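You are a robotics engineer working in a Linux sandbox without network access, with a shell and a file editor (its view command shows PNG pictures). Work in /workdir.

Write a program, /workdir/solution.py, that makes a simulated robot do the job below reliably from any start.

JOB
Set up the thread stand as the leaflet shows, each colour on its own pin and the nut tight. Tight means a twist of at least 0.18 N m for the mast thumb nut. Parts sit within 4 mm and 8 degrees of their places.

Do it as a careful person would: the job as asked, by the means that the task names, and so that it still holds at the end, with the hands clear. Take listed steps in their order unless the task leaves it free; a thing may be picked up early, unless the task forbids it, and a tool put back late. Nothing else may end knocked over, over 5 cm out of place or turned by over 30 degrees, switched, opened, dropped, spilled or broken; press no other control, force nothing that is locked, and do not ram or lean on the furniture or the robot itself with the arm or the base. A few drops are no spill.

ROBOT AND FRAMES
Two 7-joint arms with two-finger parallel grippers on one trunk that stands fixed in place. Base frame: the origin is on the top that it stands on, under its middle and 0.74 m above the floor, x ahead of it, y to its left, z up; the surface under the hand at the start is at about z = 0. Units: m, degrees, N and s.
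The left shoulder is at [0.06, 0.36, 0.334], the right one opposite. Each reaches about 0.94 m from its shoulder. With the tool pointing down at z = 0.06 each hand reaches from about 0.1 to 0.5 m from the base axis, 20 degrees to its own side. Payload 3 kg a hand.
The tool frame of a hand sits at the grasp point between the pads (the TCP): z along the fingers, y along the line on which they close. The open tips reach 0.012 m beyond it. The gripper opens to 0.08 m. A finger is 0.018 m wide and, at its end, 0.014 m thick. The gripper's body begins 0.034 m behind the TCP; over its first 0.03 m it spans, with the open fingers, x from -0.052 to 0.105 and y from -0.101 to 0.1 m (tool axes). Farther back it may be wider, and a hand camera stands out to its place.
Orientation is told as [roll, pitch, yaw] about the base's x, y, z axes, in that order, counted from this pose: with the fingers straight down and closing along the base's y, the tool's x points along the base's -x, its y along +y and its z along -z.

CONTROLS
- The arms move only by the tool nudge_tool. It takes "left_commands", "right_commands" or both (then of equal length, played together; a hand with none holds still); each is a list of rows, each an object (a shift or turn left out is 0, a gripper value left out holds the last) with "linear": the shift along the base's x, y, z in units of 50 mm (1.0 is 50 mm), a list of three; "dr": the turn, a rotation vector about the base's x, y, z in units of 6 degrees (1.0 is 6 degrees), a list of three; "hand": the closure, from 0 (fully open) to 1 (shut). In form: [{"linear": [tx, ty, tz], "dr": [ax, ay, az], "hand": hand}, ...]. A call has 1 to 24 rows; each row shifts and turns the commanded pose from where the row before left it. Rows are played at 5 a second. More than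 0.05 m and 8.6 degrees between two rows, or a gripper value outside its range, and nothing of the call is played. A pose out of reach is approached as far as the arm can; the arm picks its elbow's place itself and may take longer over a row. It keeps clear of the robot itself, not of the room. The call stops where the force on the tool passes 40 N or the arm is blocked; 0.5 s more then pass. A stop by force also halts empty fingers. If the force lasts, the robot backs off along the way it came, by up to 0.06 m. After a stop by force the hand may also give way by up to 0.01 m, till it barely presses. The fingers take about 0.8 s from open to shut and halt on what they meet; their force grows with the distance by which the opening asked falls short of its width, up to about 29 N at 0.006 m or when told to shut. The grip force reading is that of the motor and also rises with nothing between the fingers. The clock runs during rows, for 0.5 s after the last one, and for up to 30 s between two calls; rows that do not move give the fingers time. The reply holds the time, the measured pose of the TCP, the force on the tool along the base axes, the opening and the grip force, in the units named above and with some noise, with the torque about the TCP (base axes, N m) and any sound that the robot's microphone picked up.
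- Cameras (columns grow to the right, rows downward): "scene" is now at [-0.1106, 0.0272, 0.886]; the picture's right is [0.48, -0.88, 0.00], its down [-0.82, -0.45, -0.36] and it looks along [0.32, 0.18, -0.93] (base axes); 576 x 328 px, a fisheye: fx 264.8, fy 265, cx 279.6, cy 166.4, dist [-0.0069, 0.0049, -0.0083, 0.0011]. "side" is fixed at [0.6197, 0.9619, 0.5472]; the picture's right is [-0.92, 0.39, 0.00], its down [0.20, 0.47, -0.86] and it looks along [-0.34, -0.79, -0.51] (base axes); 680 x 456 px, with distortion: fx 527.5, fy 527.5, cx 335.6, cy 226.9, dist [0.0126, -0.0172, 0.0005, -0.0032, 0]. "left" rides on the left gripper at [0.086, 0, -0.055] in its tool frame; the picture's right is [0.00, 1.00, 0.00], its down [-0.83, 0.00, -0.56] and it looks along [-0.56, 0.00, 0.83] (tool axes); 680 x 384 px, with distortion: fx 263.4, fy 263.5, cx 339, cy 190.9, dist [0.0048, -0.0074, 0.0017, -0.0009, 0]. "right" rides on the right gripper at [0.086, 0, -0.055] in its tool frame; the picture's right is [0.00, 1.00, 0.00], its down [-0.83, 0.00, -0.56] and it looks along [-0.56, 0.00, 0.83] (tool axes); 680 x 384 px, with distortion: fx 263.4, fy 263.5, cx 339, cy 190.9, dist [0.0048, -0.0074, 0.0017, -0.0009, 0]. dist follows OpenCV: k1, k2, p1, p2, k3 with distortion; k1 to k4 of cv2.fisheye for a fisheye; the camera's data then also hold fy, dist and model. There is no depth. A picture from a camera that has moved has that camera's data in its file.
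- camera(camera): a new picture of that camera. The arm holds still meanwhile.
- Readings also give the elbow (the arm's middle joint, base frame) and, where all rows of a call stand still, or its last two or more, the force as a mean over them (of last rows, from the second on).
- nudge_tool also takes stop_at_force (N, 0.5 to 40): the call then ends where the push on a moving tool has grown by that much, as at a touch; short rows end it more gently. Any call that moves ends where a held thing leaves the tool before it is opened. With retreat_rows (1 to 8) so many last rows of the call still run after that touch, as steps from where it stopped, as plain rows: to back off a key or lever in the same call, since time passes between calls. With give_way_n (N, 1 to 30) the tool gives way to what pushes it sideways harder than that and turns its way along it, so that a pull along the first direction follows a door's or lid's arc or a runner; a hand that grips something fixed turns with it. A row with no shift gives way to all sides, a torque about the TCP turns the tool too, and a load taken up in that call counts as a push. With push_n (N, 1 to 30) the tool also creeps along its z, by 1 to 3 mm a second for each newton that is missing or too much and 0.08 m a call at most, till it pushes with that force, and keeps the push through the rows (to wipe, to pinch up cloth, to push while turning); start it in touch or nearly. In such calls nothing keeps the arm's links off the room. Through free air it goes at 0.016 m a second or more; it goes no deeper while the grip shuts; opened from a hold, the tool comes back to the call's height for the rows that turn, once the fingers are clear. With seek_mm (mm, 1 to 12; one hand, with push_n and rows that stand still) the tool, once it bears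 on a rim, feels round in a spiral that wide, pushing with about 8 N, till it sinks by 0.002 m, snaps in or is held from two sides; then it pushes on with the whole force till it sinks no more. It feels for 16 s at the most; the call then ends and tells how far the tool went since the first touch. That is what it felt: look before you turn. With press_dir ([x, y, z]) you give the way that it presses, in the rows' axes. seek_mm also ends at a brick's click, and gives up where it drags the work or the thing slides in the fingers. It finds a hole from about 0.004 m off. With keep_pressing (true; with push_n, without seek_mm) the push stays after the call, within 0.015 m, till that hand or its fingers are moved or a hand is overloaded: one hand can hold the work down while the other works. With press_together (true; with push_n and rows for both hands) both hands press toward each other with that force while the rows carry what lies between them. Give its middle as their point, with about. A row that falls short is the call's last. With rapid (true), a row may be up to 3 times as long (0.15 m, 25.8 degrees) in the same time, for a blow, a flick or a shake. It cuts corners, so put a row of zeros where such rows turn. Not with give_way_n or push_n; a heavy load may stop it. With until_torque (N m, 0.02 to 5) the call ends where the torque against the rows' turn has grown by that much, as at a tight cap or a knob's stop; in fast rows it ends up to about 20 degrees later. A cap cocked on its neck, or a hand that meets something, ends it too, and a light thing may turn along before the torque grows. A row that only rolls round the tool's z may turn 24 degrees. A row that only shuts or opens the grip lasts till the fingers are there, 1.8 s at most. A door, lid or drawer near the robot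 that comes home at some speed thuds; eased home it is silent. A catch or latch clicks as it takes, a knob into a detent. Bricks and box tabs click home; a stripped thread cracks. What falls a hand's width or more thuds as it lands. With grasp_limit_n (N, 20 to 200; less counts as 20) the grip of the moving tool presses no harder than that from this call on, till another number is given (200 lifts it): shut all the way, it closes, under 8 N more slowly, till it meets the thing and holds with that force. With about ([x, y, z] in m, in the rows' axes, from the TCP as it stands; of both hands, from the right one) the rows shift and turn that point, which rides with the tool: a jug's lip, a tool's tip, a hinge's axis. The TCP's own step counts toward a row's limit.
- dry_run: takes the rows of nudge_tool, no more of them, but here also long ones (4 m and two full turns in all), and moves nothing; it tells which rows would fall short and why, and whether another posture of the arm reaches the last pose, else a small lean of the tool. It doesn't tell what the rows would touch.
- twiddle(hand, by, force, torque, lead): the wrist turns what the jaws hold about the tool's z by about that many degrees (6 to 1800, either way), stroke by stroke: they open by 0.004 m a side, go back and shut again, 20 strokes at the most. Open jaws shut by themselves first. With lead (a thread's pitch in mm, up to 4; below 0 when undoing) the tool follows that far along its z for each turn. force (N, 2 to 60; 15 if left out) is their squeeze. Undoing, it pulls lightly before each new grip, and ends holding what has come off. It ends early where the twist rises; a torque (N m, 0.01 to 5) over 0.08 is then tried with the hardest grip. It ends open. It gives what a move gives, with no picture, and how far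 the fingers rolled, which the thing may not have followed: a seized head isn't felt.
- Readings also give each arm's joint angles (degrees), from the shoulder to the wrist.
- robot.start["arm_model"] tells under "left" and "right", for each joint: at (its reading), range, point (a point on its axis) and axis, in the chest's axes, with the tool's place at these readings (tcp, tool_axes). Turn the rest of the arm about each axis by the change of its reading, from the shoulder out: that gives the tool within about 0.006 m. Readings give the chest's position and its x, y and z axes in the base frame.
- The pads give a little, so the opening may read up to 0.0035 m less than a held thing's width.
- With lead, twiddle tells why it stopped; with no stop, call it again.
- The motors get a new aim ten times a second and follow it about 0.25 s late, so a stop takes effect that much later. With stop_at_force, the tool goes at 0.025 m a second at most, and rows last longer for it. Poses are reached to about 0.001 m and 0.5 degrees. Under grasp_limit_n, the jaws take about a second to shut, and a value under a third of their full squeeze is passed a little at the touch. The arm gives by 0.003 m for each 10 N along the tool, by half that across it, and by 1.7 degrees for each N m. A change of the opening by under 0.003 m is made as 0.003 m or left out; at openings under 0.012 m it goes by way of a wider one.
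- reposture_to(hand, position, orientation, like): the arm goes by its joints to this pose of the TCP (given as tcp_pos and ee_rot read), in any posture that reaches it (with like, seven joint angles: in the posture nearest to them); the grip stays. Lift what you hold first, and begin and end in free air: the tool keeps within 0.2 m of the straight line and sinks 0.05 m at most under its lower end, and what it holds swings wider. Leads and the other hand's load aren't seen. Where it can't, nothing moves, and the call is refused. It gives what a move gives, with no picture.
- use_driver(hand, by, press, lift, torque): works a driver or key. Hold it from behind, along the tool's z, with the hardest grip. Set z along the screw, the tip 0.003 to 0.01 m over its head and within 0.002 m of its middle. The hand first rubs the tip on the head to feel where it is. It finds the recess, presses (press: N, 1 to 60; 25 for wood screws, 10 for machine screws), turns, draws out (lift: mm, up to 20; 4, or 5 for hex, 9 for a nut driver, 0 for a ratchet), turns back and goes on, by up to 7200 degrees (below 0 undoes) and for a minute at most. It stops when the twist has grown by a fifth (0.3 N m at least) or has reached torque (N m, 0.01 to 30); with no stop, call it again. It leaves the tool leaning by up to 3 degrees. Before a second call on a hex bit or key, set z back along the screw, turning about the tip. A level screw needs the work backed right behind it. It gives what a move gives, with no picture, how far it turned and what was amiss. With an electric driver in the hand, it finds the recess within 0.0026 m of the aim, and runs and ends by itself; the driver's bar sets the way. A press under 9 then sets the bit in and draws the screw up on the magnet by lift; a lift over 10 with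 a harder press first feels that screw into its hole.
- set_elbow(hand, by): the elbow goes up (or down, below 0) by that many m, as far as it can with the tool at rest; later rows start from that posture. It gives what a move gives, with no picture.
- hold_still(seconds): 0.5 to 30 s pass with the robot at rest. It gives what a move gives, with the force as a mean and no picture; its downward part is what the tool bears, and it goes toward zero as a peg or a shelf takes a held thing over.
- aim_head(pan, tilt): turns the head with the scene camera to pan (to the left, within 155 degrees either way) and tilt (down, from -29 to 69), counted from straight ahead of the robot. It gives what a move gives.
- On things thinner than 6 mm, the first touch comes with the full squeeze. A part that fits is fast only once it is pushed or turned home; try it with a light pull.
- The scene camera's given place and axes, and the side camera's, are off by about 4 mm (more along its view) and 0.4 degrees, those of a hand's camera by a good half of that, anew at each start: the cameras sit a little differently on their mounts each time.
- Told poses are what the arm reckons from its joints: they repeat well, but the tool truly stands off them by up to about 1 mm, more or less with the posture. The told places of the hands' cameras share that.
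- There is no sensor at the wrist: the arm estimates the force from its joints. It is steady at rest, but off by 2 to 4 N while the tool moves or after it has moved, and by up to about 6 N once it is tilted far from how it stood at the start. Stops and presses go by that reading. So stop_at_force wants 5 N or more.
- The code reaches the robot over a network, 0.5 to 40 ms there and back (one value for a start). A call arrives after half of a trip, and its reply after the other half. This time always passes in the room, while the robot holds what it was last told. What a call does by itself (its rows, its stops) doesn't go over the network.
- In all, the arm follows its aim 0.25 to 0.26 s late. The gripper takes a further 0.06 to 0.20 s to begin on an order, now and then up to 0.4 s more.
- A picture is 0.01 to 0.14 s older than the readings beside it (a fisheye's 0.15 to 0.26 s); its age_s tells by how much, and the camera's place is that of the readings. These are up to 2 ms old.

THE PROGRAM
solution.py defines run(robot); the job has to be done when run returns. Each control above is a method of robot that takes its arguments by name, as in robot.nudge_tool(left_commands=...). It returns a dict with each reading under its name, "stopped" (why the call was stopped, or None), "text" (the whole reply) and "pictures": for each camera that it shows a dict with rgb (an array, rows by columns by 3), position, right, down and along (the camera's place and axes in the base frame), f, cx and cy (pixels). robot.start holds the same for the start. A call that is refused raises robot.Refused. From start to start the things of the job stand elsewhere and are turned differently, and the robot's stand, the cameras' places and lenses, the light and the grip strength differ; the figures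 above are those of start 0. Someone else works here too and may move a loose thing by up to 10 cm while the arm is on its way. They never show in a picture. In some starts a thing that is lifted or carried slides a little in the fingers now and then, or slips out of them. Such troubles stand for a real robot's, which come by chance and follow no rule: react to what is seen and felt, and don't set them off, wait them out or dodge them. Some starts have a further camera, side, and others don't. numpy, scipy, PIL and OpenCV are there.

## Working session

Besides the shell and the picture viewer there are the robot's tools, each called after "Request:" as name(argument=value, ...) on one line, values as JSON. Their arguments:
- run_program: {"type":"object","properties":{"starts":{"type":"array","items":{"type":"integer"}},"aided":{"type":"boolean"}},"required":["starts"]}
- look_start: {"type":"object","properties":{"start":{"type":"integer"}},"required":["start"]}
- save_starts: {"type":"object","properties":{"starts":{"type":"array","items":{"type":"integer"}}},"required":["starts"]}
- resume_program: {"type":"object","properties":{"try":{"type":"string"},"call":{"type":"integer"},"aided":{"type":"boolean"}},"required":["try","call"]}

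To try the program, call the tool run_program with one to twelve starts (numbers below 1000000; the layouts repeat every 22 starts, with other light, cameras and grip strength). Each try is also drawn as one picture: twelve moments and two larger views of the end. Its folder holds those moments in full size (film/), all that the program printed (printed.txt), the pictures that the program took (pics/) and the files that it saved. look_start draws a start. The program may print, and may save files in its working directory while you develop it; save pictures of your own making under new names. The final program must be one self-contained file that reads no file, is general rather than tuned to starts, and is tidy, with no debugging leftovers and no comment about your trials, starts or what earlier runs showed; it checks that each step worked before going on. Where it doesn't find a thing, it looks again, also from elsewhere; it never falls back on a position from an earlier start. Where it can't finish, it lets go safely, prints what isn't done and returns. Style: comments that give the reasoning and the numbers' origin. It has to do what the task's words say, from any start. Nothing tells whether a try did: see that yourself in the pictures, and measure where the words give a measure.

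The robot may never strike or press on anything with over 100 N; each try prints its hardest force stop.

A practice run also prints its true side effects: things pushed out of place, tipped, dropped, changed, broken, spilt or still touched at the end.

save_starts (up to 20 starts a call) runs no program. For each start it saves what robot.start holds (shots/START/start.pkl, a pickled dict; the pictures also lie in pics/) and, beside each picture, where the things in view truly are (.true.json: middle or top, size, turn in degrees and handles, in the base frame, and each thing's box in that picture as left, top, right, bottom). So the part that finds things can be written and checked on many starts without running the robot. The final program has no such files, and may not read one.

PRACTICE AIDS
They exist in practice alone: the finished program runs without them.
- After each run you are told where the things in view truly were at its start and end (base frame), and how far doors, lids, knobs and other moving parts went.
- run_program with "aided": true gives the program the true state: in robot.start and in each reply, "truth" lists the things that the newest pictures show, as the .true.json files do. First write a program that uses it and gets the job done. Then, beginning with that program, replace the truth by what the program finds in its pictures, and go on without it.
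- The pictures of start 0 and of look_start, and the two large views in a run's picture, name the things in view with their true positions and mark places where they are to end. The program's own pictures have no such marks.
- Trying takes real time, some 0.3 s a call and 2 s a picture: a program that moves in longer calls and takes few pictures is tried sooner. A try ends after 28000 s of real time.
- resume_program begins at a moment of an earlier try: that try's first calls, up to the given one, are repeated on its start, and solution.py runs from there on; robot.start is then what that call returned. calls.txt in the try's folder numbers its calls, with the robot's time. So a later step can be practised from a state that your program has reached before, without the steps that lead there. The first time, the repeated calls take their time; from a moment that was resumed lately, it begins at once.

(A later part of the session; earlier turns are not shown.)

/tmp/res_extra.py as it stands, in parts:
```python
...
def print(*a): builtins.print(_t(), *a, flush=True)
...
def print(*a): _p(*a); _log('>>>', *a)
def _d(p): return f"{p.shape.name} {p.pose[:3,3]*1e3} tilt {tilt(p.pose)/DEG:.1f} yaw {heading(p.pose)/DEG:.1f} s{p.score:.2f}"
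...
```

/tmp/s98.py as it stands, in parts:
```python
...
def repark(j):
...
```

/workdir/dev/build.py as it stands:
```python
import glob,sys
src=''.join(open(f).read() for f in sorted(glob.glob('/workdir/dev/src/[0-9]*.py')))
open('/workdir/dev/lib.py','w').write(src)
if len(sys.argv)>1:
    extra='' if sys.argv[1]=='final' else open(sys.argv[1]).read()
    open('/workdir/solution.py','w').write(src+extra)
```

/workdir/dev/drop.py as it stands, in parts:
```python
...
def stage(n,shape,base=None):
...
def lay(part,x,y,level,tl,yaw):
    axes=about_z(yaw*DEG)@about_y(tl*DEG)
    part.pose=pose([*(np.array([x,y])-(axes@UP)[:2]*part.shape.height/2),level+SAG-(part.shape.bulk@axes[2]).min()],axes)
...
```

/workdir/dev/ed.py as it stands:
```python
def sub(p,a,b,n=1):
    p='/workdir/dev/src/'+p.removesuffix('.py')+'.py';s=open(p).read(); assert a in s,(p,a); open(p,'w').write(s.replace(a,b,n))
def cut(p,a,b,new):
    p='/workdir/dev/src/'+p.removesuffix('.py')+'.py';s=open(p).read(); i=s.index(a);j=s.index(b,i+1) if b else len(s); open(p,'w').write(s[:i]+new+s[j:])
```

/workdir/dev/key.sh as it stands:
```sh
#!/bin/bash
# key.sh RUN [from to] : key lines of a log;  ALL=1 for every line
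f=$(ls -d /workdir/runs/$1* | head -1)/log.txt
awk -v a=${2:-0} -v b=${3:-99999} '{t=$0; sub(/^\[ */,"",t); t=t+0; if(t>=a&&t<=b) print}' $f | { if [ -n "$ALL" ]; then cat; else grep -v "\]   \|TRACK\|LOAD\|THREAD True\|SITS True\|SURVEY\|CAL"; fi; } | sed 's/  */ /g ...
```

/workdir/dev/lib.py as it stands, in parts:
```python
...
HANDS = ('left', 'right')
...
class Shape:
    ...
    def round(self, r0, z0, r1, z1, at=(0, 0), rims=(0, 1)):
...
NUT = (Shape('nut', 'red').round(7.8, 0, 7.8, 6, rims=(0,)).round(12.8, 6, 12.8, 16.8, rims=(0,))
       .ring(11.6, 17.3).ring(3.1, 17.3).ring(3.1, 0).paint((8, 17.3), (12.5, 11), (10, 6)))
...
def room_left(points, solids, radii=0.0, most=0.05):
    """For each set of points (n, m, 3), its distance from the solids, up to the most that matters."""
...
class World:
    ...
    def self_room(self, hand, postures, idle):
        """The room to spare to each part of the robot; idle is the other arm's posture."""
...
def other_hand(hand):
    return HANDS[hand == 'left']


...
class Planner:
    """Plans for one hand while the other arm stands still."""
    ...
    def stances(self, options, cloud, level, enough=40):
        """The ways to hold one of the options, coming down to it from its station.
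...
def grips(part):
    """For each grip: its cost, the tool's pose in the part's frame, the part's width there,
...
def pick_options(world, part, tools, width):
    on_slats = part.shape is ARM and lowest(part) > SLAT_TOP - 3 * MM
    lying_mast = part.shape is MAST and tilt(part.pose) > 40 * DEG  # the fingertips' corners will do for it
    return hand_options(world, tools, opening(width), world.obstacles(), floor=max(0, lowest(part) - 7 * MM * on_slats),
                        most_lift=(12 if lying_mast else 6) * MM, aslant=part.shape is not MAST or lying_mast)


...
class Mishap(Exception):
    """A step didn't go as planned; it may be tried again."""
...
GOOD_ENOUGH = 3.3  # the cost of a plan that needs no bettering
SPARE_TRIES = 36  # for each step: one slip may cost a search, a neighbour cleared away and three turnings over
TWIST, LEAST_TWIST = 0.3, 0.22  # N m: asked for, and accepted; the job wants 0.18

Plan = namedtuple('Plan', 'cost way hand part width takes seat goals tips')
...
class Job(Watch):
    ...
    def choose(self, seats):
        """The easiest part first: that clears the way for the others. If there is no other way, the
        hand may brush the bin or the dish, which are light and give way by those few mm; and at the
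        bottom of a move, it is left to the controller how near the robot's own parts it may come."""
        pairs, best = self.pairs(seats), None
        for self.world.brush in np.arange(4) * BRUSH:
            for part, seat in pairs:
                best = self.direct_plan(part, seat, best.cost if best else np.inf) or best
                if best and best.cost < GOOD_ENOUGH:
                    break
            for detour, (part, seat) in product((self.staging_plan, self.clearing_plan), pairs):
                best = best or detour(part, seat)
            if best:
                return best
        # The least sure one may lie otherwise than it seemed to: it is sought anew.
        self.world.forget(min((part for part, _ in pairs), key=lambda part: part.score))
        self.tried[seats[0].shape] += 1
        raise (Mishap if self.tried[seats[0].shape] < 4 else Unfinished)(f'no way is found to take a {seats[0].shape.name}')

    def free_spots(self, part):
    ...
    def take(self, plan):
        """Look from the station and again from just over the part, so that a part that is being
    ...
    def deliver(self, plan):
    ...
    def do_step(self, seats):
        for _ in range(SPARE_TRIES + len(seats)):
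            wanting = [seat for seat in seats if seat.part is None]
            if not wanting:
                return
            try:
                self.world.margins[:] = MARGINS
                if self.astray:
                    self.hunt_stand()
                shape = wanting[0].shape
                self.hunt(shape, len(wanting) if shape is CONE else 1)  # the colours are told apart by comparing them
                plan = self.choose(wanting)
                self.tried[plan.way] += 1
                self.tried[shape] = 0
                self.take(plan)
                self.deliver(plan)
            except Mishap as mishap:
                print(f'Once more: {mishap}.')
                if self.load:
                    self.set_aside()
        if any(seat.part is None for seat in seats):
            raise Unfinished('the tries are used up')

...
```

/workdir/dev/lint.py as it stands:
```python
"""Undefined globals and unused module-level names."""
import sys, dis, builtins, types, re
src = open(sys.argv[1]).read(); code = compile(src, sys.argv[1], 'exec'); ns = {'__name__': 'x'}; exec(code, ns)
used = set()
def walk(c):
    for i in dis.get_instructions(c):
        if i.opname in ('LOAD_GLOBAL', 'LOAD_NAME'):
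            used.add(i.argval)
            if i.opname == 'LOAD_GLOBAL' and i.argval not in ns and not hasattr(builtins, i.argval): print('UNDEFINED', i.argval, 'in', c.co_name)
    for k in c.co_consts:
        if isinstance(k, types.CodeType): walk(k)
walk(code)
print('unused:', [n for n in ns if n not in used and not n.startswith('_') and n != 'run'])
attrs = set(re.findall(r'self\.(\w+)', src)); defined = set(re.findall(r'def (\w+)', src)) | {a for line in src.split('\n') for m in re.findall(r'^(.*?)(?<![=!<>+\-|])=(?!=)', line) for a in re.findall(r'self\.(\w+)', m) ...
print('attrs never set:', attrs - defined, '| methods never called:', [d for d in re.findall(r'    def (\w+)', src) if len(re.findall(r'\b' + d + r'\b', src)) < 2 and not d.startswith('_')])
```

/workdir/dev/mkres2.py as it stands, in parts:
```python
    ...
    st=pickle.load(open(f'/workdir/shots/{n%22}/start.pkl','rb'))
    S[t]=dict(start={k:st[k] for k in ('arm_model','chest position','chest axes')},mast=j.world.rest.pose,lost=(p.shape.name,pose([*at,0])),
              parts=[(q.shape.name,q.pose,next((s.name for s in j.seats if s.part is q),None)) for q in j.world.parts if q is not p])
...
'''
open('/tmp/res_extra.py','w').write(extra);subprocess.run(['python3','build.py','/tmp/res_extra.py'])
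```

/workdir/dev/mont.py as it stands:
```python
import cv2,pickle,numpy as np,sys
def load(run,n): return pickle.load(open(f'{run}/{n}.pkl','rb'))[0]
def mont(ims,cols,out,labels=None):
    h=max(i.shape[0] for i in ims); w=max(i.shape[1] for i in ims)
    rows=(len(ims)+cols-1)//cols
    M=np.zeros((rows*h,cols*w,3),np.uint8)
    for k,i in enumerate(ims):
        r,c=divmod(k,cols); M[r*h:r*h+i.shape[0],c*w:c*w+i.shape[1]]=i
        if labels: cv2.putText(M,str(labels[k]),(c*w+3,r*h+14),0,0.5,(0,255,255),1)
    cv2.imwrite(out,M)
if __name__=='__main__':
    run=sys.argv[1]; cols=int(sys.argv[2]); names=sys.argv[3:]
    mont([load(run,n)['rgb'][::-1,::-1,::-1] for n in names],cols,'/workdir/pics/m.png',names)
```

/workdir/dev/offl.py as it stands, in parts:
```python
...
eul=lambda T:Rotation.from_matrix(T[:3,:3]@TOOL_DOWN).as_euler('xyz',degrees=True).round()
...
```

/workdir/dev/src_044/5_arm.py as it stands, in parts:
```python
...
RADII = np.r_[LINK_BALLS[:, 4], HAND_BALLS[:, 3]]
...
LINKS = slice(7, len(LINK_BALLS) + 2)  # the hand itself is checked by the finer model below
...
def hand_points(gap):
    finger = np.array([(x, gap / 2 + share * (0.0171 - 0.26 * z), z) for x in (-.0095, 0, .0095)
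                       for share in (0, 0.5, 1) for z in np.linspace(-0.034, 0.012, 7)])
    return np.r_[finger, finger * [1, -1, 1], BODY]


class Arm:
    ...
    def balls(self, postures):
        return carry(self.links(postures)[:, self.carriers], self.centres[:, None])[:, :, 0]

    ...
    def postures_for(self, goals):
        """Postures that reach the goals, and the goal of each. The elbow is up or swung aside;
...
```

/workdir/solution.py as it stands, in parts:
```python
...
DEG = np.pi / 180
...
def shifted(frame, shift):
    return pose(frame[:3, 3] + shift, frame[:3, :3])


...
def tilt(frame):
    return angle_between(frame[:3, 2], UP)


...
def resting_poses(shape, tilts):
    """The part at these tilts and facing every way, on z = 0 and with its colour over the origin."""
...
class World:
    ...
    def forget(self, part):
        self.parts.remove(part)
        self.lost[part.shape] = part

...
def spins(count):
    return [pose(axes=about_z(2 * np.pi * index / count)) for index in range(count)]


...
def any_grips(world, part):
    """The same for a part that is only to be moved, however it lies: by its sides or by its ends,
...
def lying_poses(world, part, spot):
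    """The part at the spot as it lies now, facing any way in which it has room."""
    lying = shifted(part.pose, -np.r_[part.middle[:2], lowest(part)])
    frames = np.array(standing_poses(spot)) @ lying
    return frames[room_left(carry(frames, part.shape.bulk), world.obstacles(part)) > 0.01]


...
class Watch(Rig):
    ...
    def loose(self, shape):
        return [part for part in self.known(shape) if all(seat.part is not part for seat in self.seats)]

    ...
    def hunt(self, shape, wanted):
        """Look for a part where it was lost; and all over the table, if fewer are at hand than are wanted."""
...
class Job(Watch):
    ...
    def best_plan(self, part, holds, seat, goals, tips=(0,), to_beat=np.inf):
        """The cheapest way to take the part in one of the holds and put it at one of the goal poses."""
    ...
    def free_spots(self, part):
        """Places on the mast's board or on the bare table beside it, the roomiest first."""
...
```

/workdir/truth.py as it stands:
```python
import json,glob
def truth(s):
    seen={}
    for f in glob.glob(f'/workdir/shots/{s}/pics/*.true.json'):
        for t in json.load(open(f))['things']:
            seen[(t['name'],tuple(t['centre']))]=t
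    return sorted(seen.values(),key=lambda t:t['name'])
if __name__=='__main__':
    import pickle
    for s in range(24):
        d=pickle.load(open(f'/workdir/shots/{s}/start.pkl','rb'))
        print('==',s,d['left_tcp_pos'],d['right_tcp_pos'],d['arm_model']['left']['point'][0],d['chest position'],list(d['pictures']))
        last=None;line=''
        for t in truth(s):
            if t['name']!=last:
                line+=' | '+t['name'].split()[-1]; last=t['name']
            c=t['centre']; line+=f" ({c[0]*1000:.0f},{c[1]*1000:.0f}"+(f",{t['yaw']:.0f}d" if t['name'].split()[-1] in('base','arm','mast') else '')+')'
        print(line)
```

View /workdir/pics/m.png

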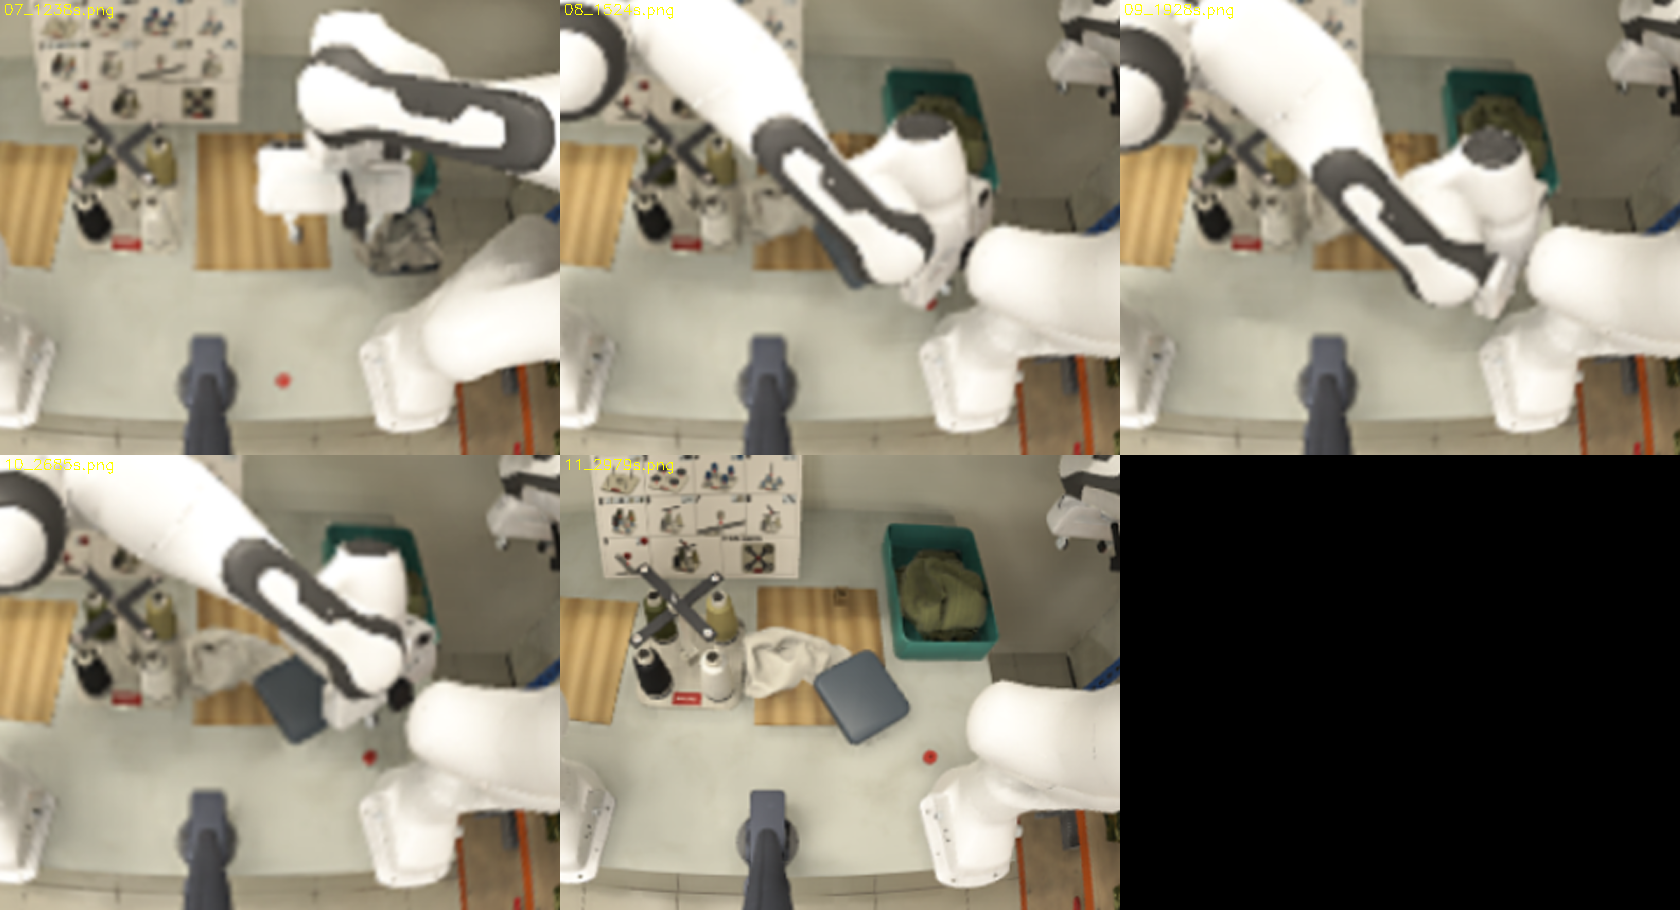

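```bash
cd /workdir/dev; ls ../runs/047_start240/pics | tr '\n' ' ' | cut -c1-900; echo; ALL=1 W=150 ./key.sh 047 1400 1482 | grep -v "repos"; python3 - <<'EOF'
import cv2,glob
from mont import mont
fs=sorted(glob.glob('/workdir/runs/047_start240/pics/*.png'),key=lambda p:int(p.split('/')[-1].split('_')[0]))[-11:]
ims=[cv2.resize(cv2.imread(f),(510,288),interpolation=cv2.INTER_AREA) for f in fs]
mont(ims,3,'/workdir/pics/m.png',[f.split('/')[-1] for f in fs])
EOF
diff <(sed -n 1,763p ../runs/047_start240/calls.txt) <(sed -n 1,763p ../runs/044_start240/calls.txt) | head -8;  paste <(sed -n '595,765p' ../runs/047_start240/calls.txt) <(sed -n '595,765p' ../runs/044_start240/calls.txt) | awk 'NR%12==0'
```

```text
829_right.json 829_right.png 832_right.json 832_right.png 839_left.json 839_left.png 842_left.json 842_left.png 848_right.json 848_right.png 850_right.json 850_right.png 853_right.json 853_right.png 

[1443.9 1 c1 p0] nudge r 1.8s [348.1 1. 222.7] [ 4.7 0.2 102.7] F[-1.9 1. 0.1] gap 80.0 
[1447.3 1 c4 p1] look 1
[1450.5 1 c7 p2] look 2
[1462.6 2 c14 p3] look 3
[1467.8 2 c17 p4] look 4
[1467.8 2 c17 p4] CAL (array([1.2, 0.4, 2.2]), array([ 0.2, 0.7, -0. ])) (array([ 1.4, -1.3, 1.6]), array([ 0.7, -0.5, -0.8])) base [342.7 147.7 0.2] 
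[1476.3 2 c23 p5] look 5
[1477.6 2 c25 p6] look 6
[1481.5 2 c28 p7] look 7
[1481.5 41 c28 p7] PLAN left nut [ 148.3 -290.2 0.5] tilt 0.0 yaw -0.0 s0.80 -> STAGE cost 13.3
688,763c688,763
< 688 1280.8 s reposture_to
< 689 1282.1 s nudge_tool
< 690 1283.5 s reposture_to
< 691 1295.0 s reposture_to
< 692 1295.0 s dry_run
< 693 1295.1 s camera
< 694 1300.1 s nudge_tool
606 1149.2 s nudge_tool	606 1149.2 s nudge_tool
618 1176.1 s reposture_to	618 1176.1 s reposture_to
630 1193.2 s camera	630 1193.2 s camera
642 1208.6 s reposture_to	642 1208.6 s reposture_to
654 1218.0 s camera	654 1218.0 s camera
666 1230.3 s camera	666 1230.3 s camera
678 1240.2 s camera	678 1240.2 s camera
690 1283.5 s reposture_to	690 1284.0 s reposture_to
702 1320.1 s reposture_to	702 1320.7 s reposture_to
714 1337.4 s camera	714 1338.2 s camera
726 1359.7 s nudge_tool	726 1362.6 s nudge_tool
738 1389.8 s nudge_tool	738 1393.5 s nudge_tool
750 1413.2 s reposture_to	750 1417.3 s reposture_to
762 1440.6 s hold_still	762 1443.8 s hold_still
```

View /workdir/pics/m.png

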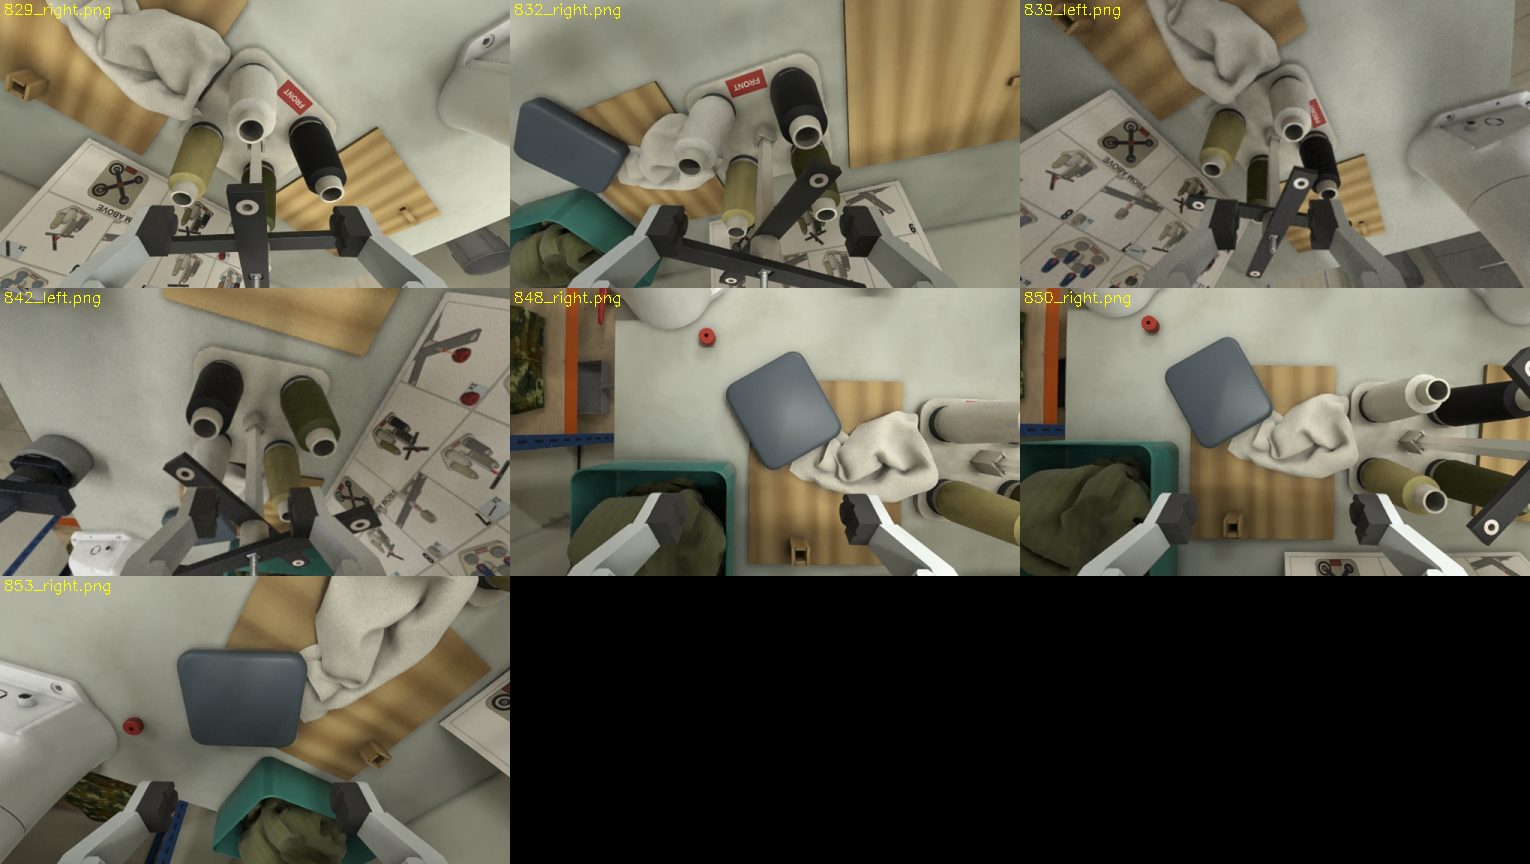

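```bash
cd /workdir/dev; export OMP_NUM_THREADS=1 PYTHONPATH=$PYTHONPATH:.; python3 build.py; cat > /tmp/a.py <<'EOF'
from drop import *
j,p,seat=stage(240,NUT);w=j.world;repark(j)
lay(p,.148,-.290,0,0,0)
for cost,hold,width,tools in grips(p):
    t=pick_options(w,p,tools,width)
    if not t: continue
    for h in HANDS:
        P_=Planner(w,h,j.parked[other_hand(h)],p)
        q,which=P_.arm.postures_for(np.array([o.tool for o in t]))
        if not len(q): continue
        r=w.self_room(h,q,P_.idle);outer=room_left(P_.arm.balls(q)[:,LINKS],np.r_[P_.solids,w.floors],RADII[LINKS])-.005
        tot=np.minimum(r.min(0),outer);k=tot.argmax()
        print(h,'lean',np.degrees(np.arctan2(-hold[0,2],-hold[2,2])).round(),len(t),len(q),'best',(tot[k]*1e3).round(),(r[:,k]*1e3).round(),(outer[k]*1e3).round(),eul(t[which[k]].tool),np.degrees(q[k]).round(),'stances',len(P_.stances(t,hand_points(.08)[::5],0)))
EOF
python3 /tmp/a.py; sed -n 76,133p src/5_arm.py
```

```text
park left [460. 640. 280.] [ 35.  -6.   0. 134.  -0.  52.  35.]
park right [ 440. -560.  280.] [-28. -17.  -0. 145.  -0.  52. -28.]
left lean -0.0 36 160 best -38.0 [334. -38. 215. -35.] 45.0 [   0.    0. -170.] [-58.  50. -26.  98.  32.  39.  68.] stances 0
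left lean 10.0 108 483 best -40.0 [299. -14. 186. -40.] 45.0 [ 0. 10. 80.] [-79.  44.  -3. 107.  -4.  19. 202.] stances 0
right lean 10.0 108 18 best -45.0 [-13. 358. 425. -45.] 31.0 [ 0. 10.  0.] [  20.   21.   19.  167.  158.   -1. -121.] stances 0
left lean -10.0 108 474 best -25.0 [322. -22. 214. -25.] 45.0 [   0.  -10. -170.] [-59.  50. -23. 100.  14.  35.  84.] stances 0
right lean -10.0 108 36 best -25.0 [ -5. 342. 411. -25.] 36.0 [   0.  -10. -170.] [ 26.  21.  17. 167. 154.  -2.  58.] stances 0
left lean 20.0 108 486 best -36.0 [307.   6. 224. -36.] 45.0 [-0. 20. 80.] [-65.  46. -14. 112.  17.   5. 189.] stances 0
right lean 20.0 108 18 best -36.0 [-16. 281. 350. -36.] 45.0 [-0. 20. 80.] [  49.   27.   26.  170.  114.  -15. -118.] stances 0
left lean -20.0 84 348 best -16.0 [313.   3. 207. -16.] 41.0 [   0.  -20. -160.] [-51.  51. -30. 102.   5.  30.  85.] stances 0
right lean -20.0 84 33 best -16.0 [ 10. 430. 397. -16.] 28.0 [   0.  -20. -160.] [  42.   28.  -25.  163. -135.  -15.  -49.] stances 0
left lean 26.0 108 519 best -32.0 [300.   5. 231. -32.] 45.0 [ 0. 26. 80.] [-65.  46. -15. 115.  13.  -4. 194.] stances 0
right lean 26.0 108 27 best -32.0 [-17. 262. 355. -32.] 45.0 [ 0. 26. 80.] [  39.   34.   32.  164.  120.  -25. -127.] stances 0
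left lean -26.0 81 342 best -9.0 [279.   9. 224.  -9.] 45.0 [   0.  -26. -130.] [-61.  47. -22. 110. -27.  12.  81.] stances 0
right lean -26.0 81 39 best -9.0 [ 16. 289. 386.  -9.] 36.0 [   0.  -26. -130.] [ 29.  34.  23. 156. 147. -22.  36.] stances 0
left lean 32.0 84 423 best -30.0 [294.   7. 243. -30.] 45.0 [ 0. 32. 80.] [-62.  48. -18. 117.  10. -12. 199.] stances 0
right lean 32.0 84 12 best -36.0 [-24. 268. 375. -36.] 45.0 [ 0. 32. 60.] [  31.   39.   26.  154.  141.  -30. -143.] stances 0
left lean -32.0 81 339 best -1.0 [277.   7. 234.  -1.] 45.0 [   0.  -32. -140.] [-56.  48. -26. 108. -36.  18. 101.] stances 0
right lean -32.0 81 18 best -4.0 [ 21. 373. 359.  -4.] 15.0 [   0.  -32. -150.] [  48.   37.  -19.  151. -155.  -28.  -26.] stances 0
left lean 45.0 45 210 best -28.0 [292.  16. 279. -28.] -5.0 [-0. 45. 80.] [-57.  55. -21. 118.  17. -29. 199.] stances 0
            links[:, joint] = links[:, joint - 1] @ links[:, joint]
        return links

    def tools(self, postures):
        return self.links(postures)[:, -1] @ self.tool

    def balls(self, postures):
        return carry(self.links(postures)[:, self.carriers], self.centres[:, None])[:, :, 0]

    def solve(self, postures, goals, rounds=2, damping=1e-5, to_spare=3 * DEG):
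        """Move to the goals by the least joint motion, as the robot's own controller does.

        Returns the postures and whether each got there with an angle to spare at every joint.
        """
        for left in range(rounds, -1, -1):
            links = self.links(postures)
            tools = links[:, -1] @ self.tool
            sine = np.cross(tools[:, :3, :3], goals[..., :3, :3], axis=-2).sum(axis=2) / 2
            cosine = ((tools[:, :3, :3] * goals[..., :3, :3]).sum(axis=(1, 2)) - 1) / 2
            size = np.linalg.norm(sine, axis=1) + 1e-12
            error = np.c_[goals[..., :3, 3] - tools[:, :3, 3], sine * (np.arctan2(size, cosine) / size)[:, None]]
            if left == 0:
                spare = np.minimum(postures - self.limits[0], self.limits[1] - postures).min(axis=1)
                return postures, (np.linalg.norm(error, axis=1) < 2 * MM) & (spare >= to_spare)
            axes = np.einsum('njab,jb->nja', links[..., :3, :3], self.axes)
            levers = tools[:, None, :3, 3] - carry(links, self.points[:, None])[:, :, 0]
            effect = np.concatenate([np.cross(axes, levers), axes], axis=2)
            step = (effect @ np.linalg.solve(effect.swapaxes(1, 2) @ effect + damping * np.eye(6), error[..., None]))[..., 0]
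            step /= np.maximum(1, abs(step).max(axis=1, keepdims=True) / 0.5)
            postures = np.clip(postures + step, *self.limits)

    def postures_for(self, goals):
        """Postures that reach the goals, and the goal of each. The elbow is up or swung aside;
        for fingers that point back at the arm's own foot, the wrist may have to turn over."""
        wrists = goals[:, :3, 3] - 0.2 * goals[:, :3, 2] - self.shoulder
        bearing, far = np.arctan2(wrists[:, 1], wrists[:, 0]), np.hypot(wrists[:, 0], wrists[:, 1])
        seeds = []
        for swing, twist, bend in np.radians([(0, 0, 60), (-35, 0, 60), (35, 0, 60), (-70, 0, 60), (70, 0, 60),
                                              (-25, -145, -20), (25, 145, -20)]):
            seed = np.tile([0, 0, 0, 0, twist, bend, 0], (len(goals), 1))
            seed[:, 0], seed[:, 1], seed[:, 2], seed[:, 3] = bearing - swing, 2 * far - 0.7, swing, 3.3 - 2.4 * far
            seed = np.clip(seed, *self.limits)
            swung = self.tools(seed)[:, :3, :3].swapaxes(1, 2) @ goals[:, :3, :3]
            roll = np.arctan2(swung[:, 1, 0] - swung[:, 0, 1], swung[:, 0, 0] + swung[:, 1, 1])
            middle = self.limits[:, 6].mean()
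            seed[:, 6] = (roll - middle + np.pi) % (2 * np.pi) - np.pi + middle
            seeds.append(np.clip(seed, *self.limits))
        which = np.tile(np.arange(len(goals)), len(seeds))
        postures, reached = self.solve(np.concatenate(seeds), goals[which], rounds=16, damping=1e-3)
        return postures[reached], which[reached]

    def strain(self, postures):
        """A cost: an elbow swung aside, a joint near its end, a stretched arm."""
        spare = np.minimum(postures - self.limits[0], self.limits[1] - postures)
        return (0.5 * postures[:, 2] ** 2 + 0.3 * postures[:, 4] ** 2 + ramp(spare, 20 * DEG, 0).sum(axis=1)
                + 2 * ramp(postures[:, 3], 75 * DEG, 35 * DEG))
```

```bash
cd /workdir/dev; export OMP_NUM_THREADS=1 PYTHONPATH=$PYTHONPATH:.
python3 - <<'EOF'
from ed import *
sub('9b_job',"""        self.tried[seats[0].shape] += 1
        raise (Mishap if self.tried[seats[0].shape] < 4 else Unfinished)(f'no way is found to take a {seats[0].shape.name}')
""","""        raise Mishap(f'no way is found to take a {seats[0].shape.name}')
""")
sub('9b_job',"""                self.tried[shape] = 0
""","")
sub('9b_job',"""        for _ in range(SPARE_TRIES + len(seats)):
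            wanting = [seat for seat in seats if seat.part is None]
            if not wanting:
                return
            try:
""","""        last_lift = 0
        for count in range(SPARE_TRIES + len(seats)):
            wanting = [seat for seat in seats if seat.part is None]
            if not wanting or count - last_lift > IN_VAIN:
                break
            try:
""")
sub('9b_job',"""                self.take(plan)
                self.deliver(plan)
""","""                self.take(plan)
                last_lift = count
                self.deliver(plan)
""")
sub('9b_job',"""SPARE_TRIES = 36  # for each step: one slip may cost a search, a neighbour cleared away and three turnings over
""","""SPARE_TRIES = 36  # for each step: one slip may cost a search, a neighbour cleared away and three turnings over
IN_VAIN = 12  # after so many tries in a row that lift nothing, a part counts as out of reach
""")
EOF
python3 build.py; python3 lint.py lib.py; ALL=1 W=170 ./key.sh 046 930 1130 | grep -v "repos\|look\|TRACK" | head -60
```

```text
unused: []
attrs never set: set() | methods never called: []
[ 950.7 38 c37 p7] PLAN left cone [517. 424.1 31.7] tilt 95.3 yaw 92.4 s0.76 -> STAGE cost 6.3
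[ 982.0 38 c38 p7] nudge l 31.3s [409.9 370.8 193.7] [ 0. 0. -59.8] F[ 1.4 -0.4 1.5] gap 72.6 
[ 991.9 39 c42 p8] nudge l 5.0s [517.7 412. 100.2] [ 0. 0.4 93.4] F[0.8 0.3 2.7] gap 72.6 stop_at_force=7 
[ 993.8 39 c43 p8] nudge l 1.9s [518. 412.8 85.2] [ 0.3 1. 93.4] F[1.1 0.5 2. ] gap 72.6 stop_at_force=7 
[ 998.2 39 c45 p9] nudge l 4.4s [518.1 412.9 35.9] [-0.3 -0.3 93.4] F[0.8 0.8 2.3] gap 72.6 stop_at_force=7 
[ 999.5 39 c46 p9] nudge l 1.3s [518.1 412.9 35.9] [-0.3 -0.3 93.4] F[0.8 0.9 2.3] gap 60.7 
[1002.4 39 c47 p9] nudge l 2.9s [517.3 412.3 98.7] [-0.3 -0.3 93.4] F[ 1.5 0.9 -0.7] gap 24.1 stop_at_force=20 stopped in row 3 (left hand): the held thing left the tool;
[1004.1 39 c48 p9] hold_ l 1.7s [517.5 412.3 98.5] [-0.4 -0.3 93.4] F[0.8 1.6 0.1] gap 0.0 seconds=1.2 
[1005.8 39 c49 p9] nudge l 1.7s [517.4 412.3 98.4] [-0.4 -0.3 93.4] F[0.8 1.6 0.1] gap 72.3 
[1005.8 39 c49 p9] >>> Once more: the cone has slipped out of the fingers.
[1007.1 39 c50 p9] nudge l 1.3s [517.4 412.3 98.3] [-0.4 -0.3 93.4] F[0.8 1.6 0.1] gap 79.9 
[1008.8 39 c51 p9] nudge l 1.7s [517.1 412.2 174. ] [-0.4 -0.2 93.4] F[2.3 0.9 0.5] gap 79.9 
[1028.7 75 c65 p12] PLAN left cone [505.3 427.5 31.6] tilt 94.7 yaw 92.2 s0.76 -> STAGE cost 6.5
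[1060.0 75 c66 p12] nudge l 31.3s [459.3 436.6 193.2] [ 0.1 -0.2 -60. ] F[ 1.2 -1.8 1.4] gap 72.9 
[1066.4 75 c69 p13] nudge l 5.0s [506.3 415.6 100. ] [ 0. -0.5 -85.9] F[0.6 0.3 3. ] gap 72.9 stop_at_force=7 
[1068.3 75 c70 p13] nudge l 1.9s [506.2 415.7 85.4] [ 0. -0.5 -85.9] F[0.2 0.2 2.7] gap 72.9 stop_at_force=7 
[1072.7 75 c72 p14] nudge l 4.4s [506.2 415.6 34.2] [ 0. 0.6 -85.9] F[-0.2 0.5 1. ] gap 72.9 stop_at_force=7 
[1074.2 75 c73 p14] nudge l 1.5s [506.2 415.4 34.3] [ -0.1 1. -85.9] F[ 0.7 -0.5 1.1] gap 60.7 
[1080.1 75 c74 p14] nudge l 5.9s [506.3 416.5 159. ] [ -0.1 1. -85.9] F[ 1.1 1.1 -1.1] gap 60.7 stop_at_force=20 
[1080.1 75 c74 p14] TOOK cone [505.5 428.1 155.7] tilt 95.8 yaw 92.8 s0.73 gap 60.7 lean 95
[1081.3 75 c75 p14] nudge l 1.2s [506.2 416.6 189.8] [ -0.1 1. -85.9] F[ 1.6 0.8 -0.9] gap 60.7 
[1093.5 75 c81 p15] nudge l 5.0s [332.8 -48.2 123.3] [ 0. -0.2 3.8] F[0.5 0. 0.6] gap 60.4 stop_at_force=7 
[1098.4 76 c82 p15] nudge l 4.9s [333. -48. 64.3] [ 0. -0.3 3.9] F[ 1.3 -1.7 1. ] gap 60.4 stop_at_force=7 
[1099.5 76 c83 p15] nudge l 1.1s [332.3 -49. 61.9] [ 0. -0.2 4.4] F[ 2. -0.2 1.1] gap 60.4 stop_at_force=7 
[1102.2 76 c84 p15] nudge l 2.7s [333.4 -48.2 45.6] [-0.1 0.1 4. ] F[ 0. -0.3 1.8] gap 60.4 stop_at_force=7 
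[1103.5 76 c85 p15] nudge l 1.3s [333.4 -48.3 44.6] [-0.1 0.1 4. ] F[ 0.1 -0.6 0.2] gap 72.6 
[1105.6 76 c86 p15] nudge l 2.1s [333.8 -47.6 74.9] [-0.1 0.1 4. ] F[ 0.7 0.1 -0.5] gap 72.6 stop_at_force=7 
[1105.6 82 c86 p15] PLAN left cone [321.9 -49. 40.6] tilt 94.9 yaw -177.6 s0.73 -> STAGE cost 5.6
[1113.1 82 c87 p15] nudge l 7.5s [333.8 -47.6 74.9] [-0.1 0.1 4. ] F[ 0.6 0.1 -0.6] gap 60.4 
[1114.7 82 c88 p15] nudge l 1.6s [333.5 -47.8 165.2] [-0.1 0.1 4. ] F[0. 0.4 0.4] gap 60.4 
[1126.5 82 c93 p16] nudge l 5.0s [432.1 -42.1 109. ] [ -0.1 -35. -175.5] F[0.2 0.6 1.5] gap 60.4 stop_at_force=7 
[1128.4 82 c94 p16] nudge l 1.9s [429.1 -42.1 95. ] [ -0.1 -34.9 -175.5] F[-1.1 0.9 0.3] gap 60.4 stop_at_force=7 
```

```bash
cd /workdir/dev; export OMP_NUM_THREADS=1 PYTHONPATH=$PYTHONPATH:.; ALL=1 ./key.sh 045 1200 1600 | grep "SITS\|PLAN" | tail -4; T=$(ALL=1 ./key.sh 045 1200 1600 | grep "PLAN.* nut" | head -1 | sed 's/^\[ *\([0-9.]*\).*/\1/'); echo $T; grep -n " $T s" ../runs/045_start232/calls.txt
cat > /tmp/flip_extra.py <<'EOF'

_do_step = Job.do_step
def do_step(j, seats):
    if seats[0].shape is NUT:
        for _ in range(8):
            try:
                j.hunt(NUT, 1); nut = j.loose(NUT)[0]; t = tilt(nut.pose) / DEG
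                print('HARNESS nut', _d(nut))
                if t > 150: break
                plan = None
                for spot in j.free_spots(nut):
                    goals = [shifted(side, spot) @ spin for side in resting_poses(NUT, [70 if t < 40 else 160])[::2] for spin in spins(36)]
                    plan = j.best_plan(nut, grips(nut), None, goals)
                    if plan: break
                plan = plan or j.best_plan(nut, any_grips(j.world, nut), None, lying_poses(j.world, nut, j.free_spots(nut)[0])[[1, 2, 3]])
                j.take(plan); j.deliver(plan); j.world.forget(nut)
                if t > 40: break
            except Mishap as e: print('HARNESS', e)
        print('HARNESS done')
    _do_step(j, seats)
Job.do_step = do_step
EOF
sed -i "s/^CASES=.*/CASES={596.9:(232,'holder for khaki',(.45,-.2)),897.2:(235,'black cone',(.45,.3)),$T:(232,'nut',None)}/; s/lost=(p.shape.name,pose(\[\*at,0\]))/lost=(p.shape.name,pose([*(at or p.middle[:2]),0]))/; s#^open('/tmp/res_extra.py','w').write(extra)#open('/tmp/res_extra.py','w').write(extra+''.join(open(f).read() for f in sys.argv[1:]))#" mkres2.py; python3 mkres2.py /tmp/flip_extra.py; tail -5 ../solution.py
```

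```text
[1294.7 77 c342 p59] PLAN left guide arm [317.2 429.7 13.6] tilt 0.0 yaw 177.6 s0.80 -> upper guide arm cost 7.9
[1352.1 77 c373 p65] SITS True [65] guide arm [367.1 59.1 214. ] tilt 0.2 yaw 44.3 s0.94 off [-0.4 -0.1 1.2] 
[1352.1 77 c373 p65] PLAN left nut [ 234.8 -216.7 9. ] tilt 0.0 yaw 0.3 s0.80 -> nut cost 4.3
[1561.5 79 c408 p71] SITS True [71] nut [367. 59. 220.2] tilt 0.3 yaw 44.4 s0.95 off [-0.2 -0. 0. ] 
1352.1
710:710 1352.1 s nudge_tool
711:711 1352.1 s camera
                if t > 40: break
            except Mishap as e: print('HARNESS', e)
        print('HARNESS done')
    _do_step(j, seats)
Job.do_step = do_step
```

Request:
resume_program(try="045_start232", call=711)

```text
start 232: the program ran to its end; ended at 2077 s after 313 calls; force stops 0; side effects: none; picture: runs/048_start232/film.png
truly, at the start (base frame, m): thread stand base middle [0.366, 0.059, 0.045], turned -91.0 degrees; cone pad middle [0.213, -0.109, 0.013], turned -102.0 degrees; cone holder middle [0.42, -0.11, 0.033], turned -90.0 degrees; overlock cone middle [0.446, 0.349, 0.067], turned -12.0 degrees; cone pad middle [0.282, -0.288, 0.013], turned -178.0 degrees; cone holder middle [0.403, -0.198, 0.033], turned -146.0 degrees; overlock cone middle [0.25, 0.362, 0.067], turned 14.0 degrees; cone pad middle [0.139, -0.245, 0.005], turned 94.0 degrees; cone holder middle [0.415, -0.285, 0.033], turned -90.0 degrees; overlock cone middle [0.172, 0.266, 0.063], turned 55.0 degrees; cone pad middle [0.34, -0.112, 0.013], turned -90.0 degrees; cone holder middle [0.495, -0.119, 0.033], turned 13.0 degrees; overlock cone middle [0.445, 0.256, 0.067], turned -10.0 degrees; square mast middle [0.483, -0.245, 0.118], turned -90.0 degrees; thread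 guide arm middle [0.316, 0.43, 0.018], turned -3.0 degrees; thread guide arm middle [0.319, 0.479, 0.018], turned -3.0 degrees
truly, at the end (base frame, m): thread stand base middle [0.366, 0.059, 0.045], turned -91.0 degrees; cone pad middle [0.307, 0.001, 0.019], turned -62.0 degrees; cone holder middle [0.308, 0.117, 0.049], turned -60.0 degrees; overlock cone middle [0.424, 0.117, 0.083], turned -47.0 degrees; cone pad middle [0.424, 0.115, 0.019], turned -121.0 degrees; cone holder middle [0.307, 0.001, 0.049], turned -117.0 degrees; overlock cone middle [0.423, 0.0, 0.083], turned -66.0 degrees; cone pad middle [0.424, 0.0, 0.019], turned 172.0 degrees; cone holder middle [0.424, 0.0, 0.049], turned 110.0 degrees; overlock cone middle [0.308, 0.116, 0.083], turned -168.0 degrees; cone pad middle [0.309, 0.117, 0.019], turned -69.0 degrees; cone holder middle [0.425, 0.116, 0.049], turned 40.0 degrees; overlock cone middle [0.308, 0.001, 0.083], turned -130.0 degrees; square mast middle [0.366, 0.059, 0.124], turned -46.0 degrees; thread guide arm middle [0.365, 0.059, 0.217], turned -137.0 degrees; thread guide arm middle [0.365, 0.059, 0.193], turned -46.0 degrees
[1390.9    4 c28 p7] HARNESS nut nut [ 234.2 -216.2    8.6] tilt 0.0 yaw 0.0 s0.91
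[1431.2    6 c44 p9] HARNESS the nut has slipped out of the fingers
[1443.5    9 c53 p12] HARNESS nut nut [306.4 -54.3   0.5] tilt 0.0 yaw -0.0 s0.90
[1527.5   11 c97 p18] HARNESS nut nut [ 357.2 -145.    20.5] tilt 87.0 yaw -30.7 s0.68
[1546.0   16 c104 p20] HARNESS a nut is not where it was
[1561.3   18 c115 p23] HARNESS nut nut [ 288.5 -124.     8. ] tilt 0.0 yaw -0.0 s0.73
[1574.0   19 c120 p24] HARNESS things have changed round a nut
[1574.0   19 c120 p24] HARNESS nut nut [ 287.4 -124.    25.8] tilt 180.0 yaw 180.0 s0.73
[1574.0   19 c120 p24] HARNESS done
[1582.5   22 c124 p25] Once more: things have changed round a nut.
[1595.8   22 c130 p27] Once more: things have changed round a nut.
[1612.6   24 c139 p28] Once more: things have changed round a nut.
[1628.9   25 c149 p29] Once more: things have changed round a nut.
[1634.0   27 c152 p30] Once more: things have changed round a nut.
[1697.6   32 c178 p35] Once more: things have changed round a nut.
[1704.6   35 c182 p36] Once more: things have changed round a nut.
[1717.0   35 c188 p38] Once more: things have changed round a nut.
[1735.3   38 c198 p39] Once more: things have changed round a nut.
[1758.3   44 c209 p40] Once more: things have changed round a nut.
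[1768.3   47 c214 p41] Once more: things have changed round a nut.
[1830.2   53 c238 p46] Once more: things have changed round a nut.
[1837.5   55 c242 p47] Once more: things have changed round a nut.
[2077.4   56 c289 p55] The thread stand is set up, and its nut is tight.
[2077.4   56 c289 p55] END
```

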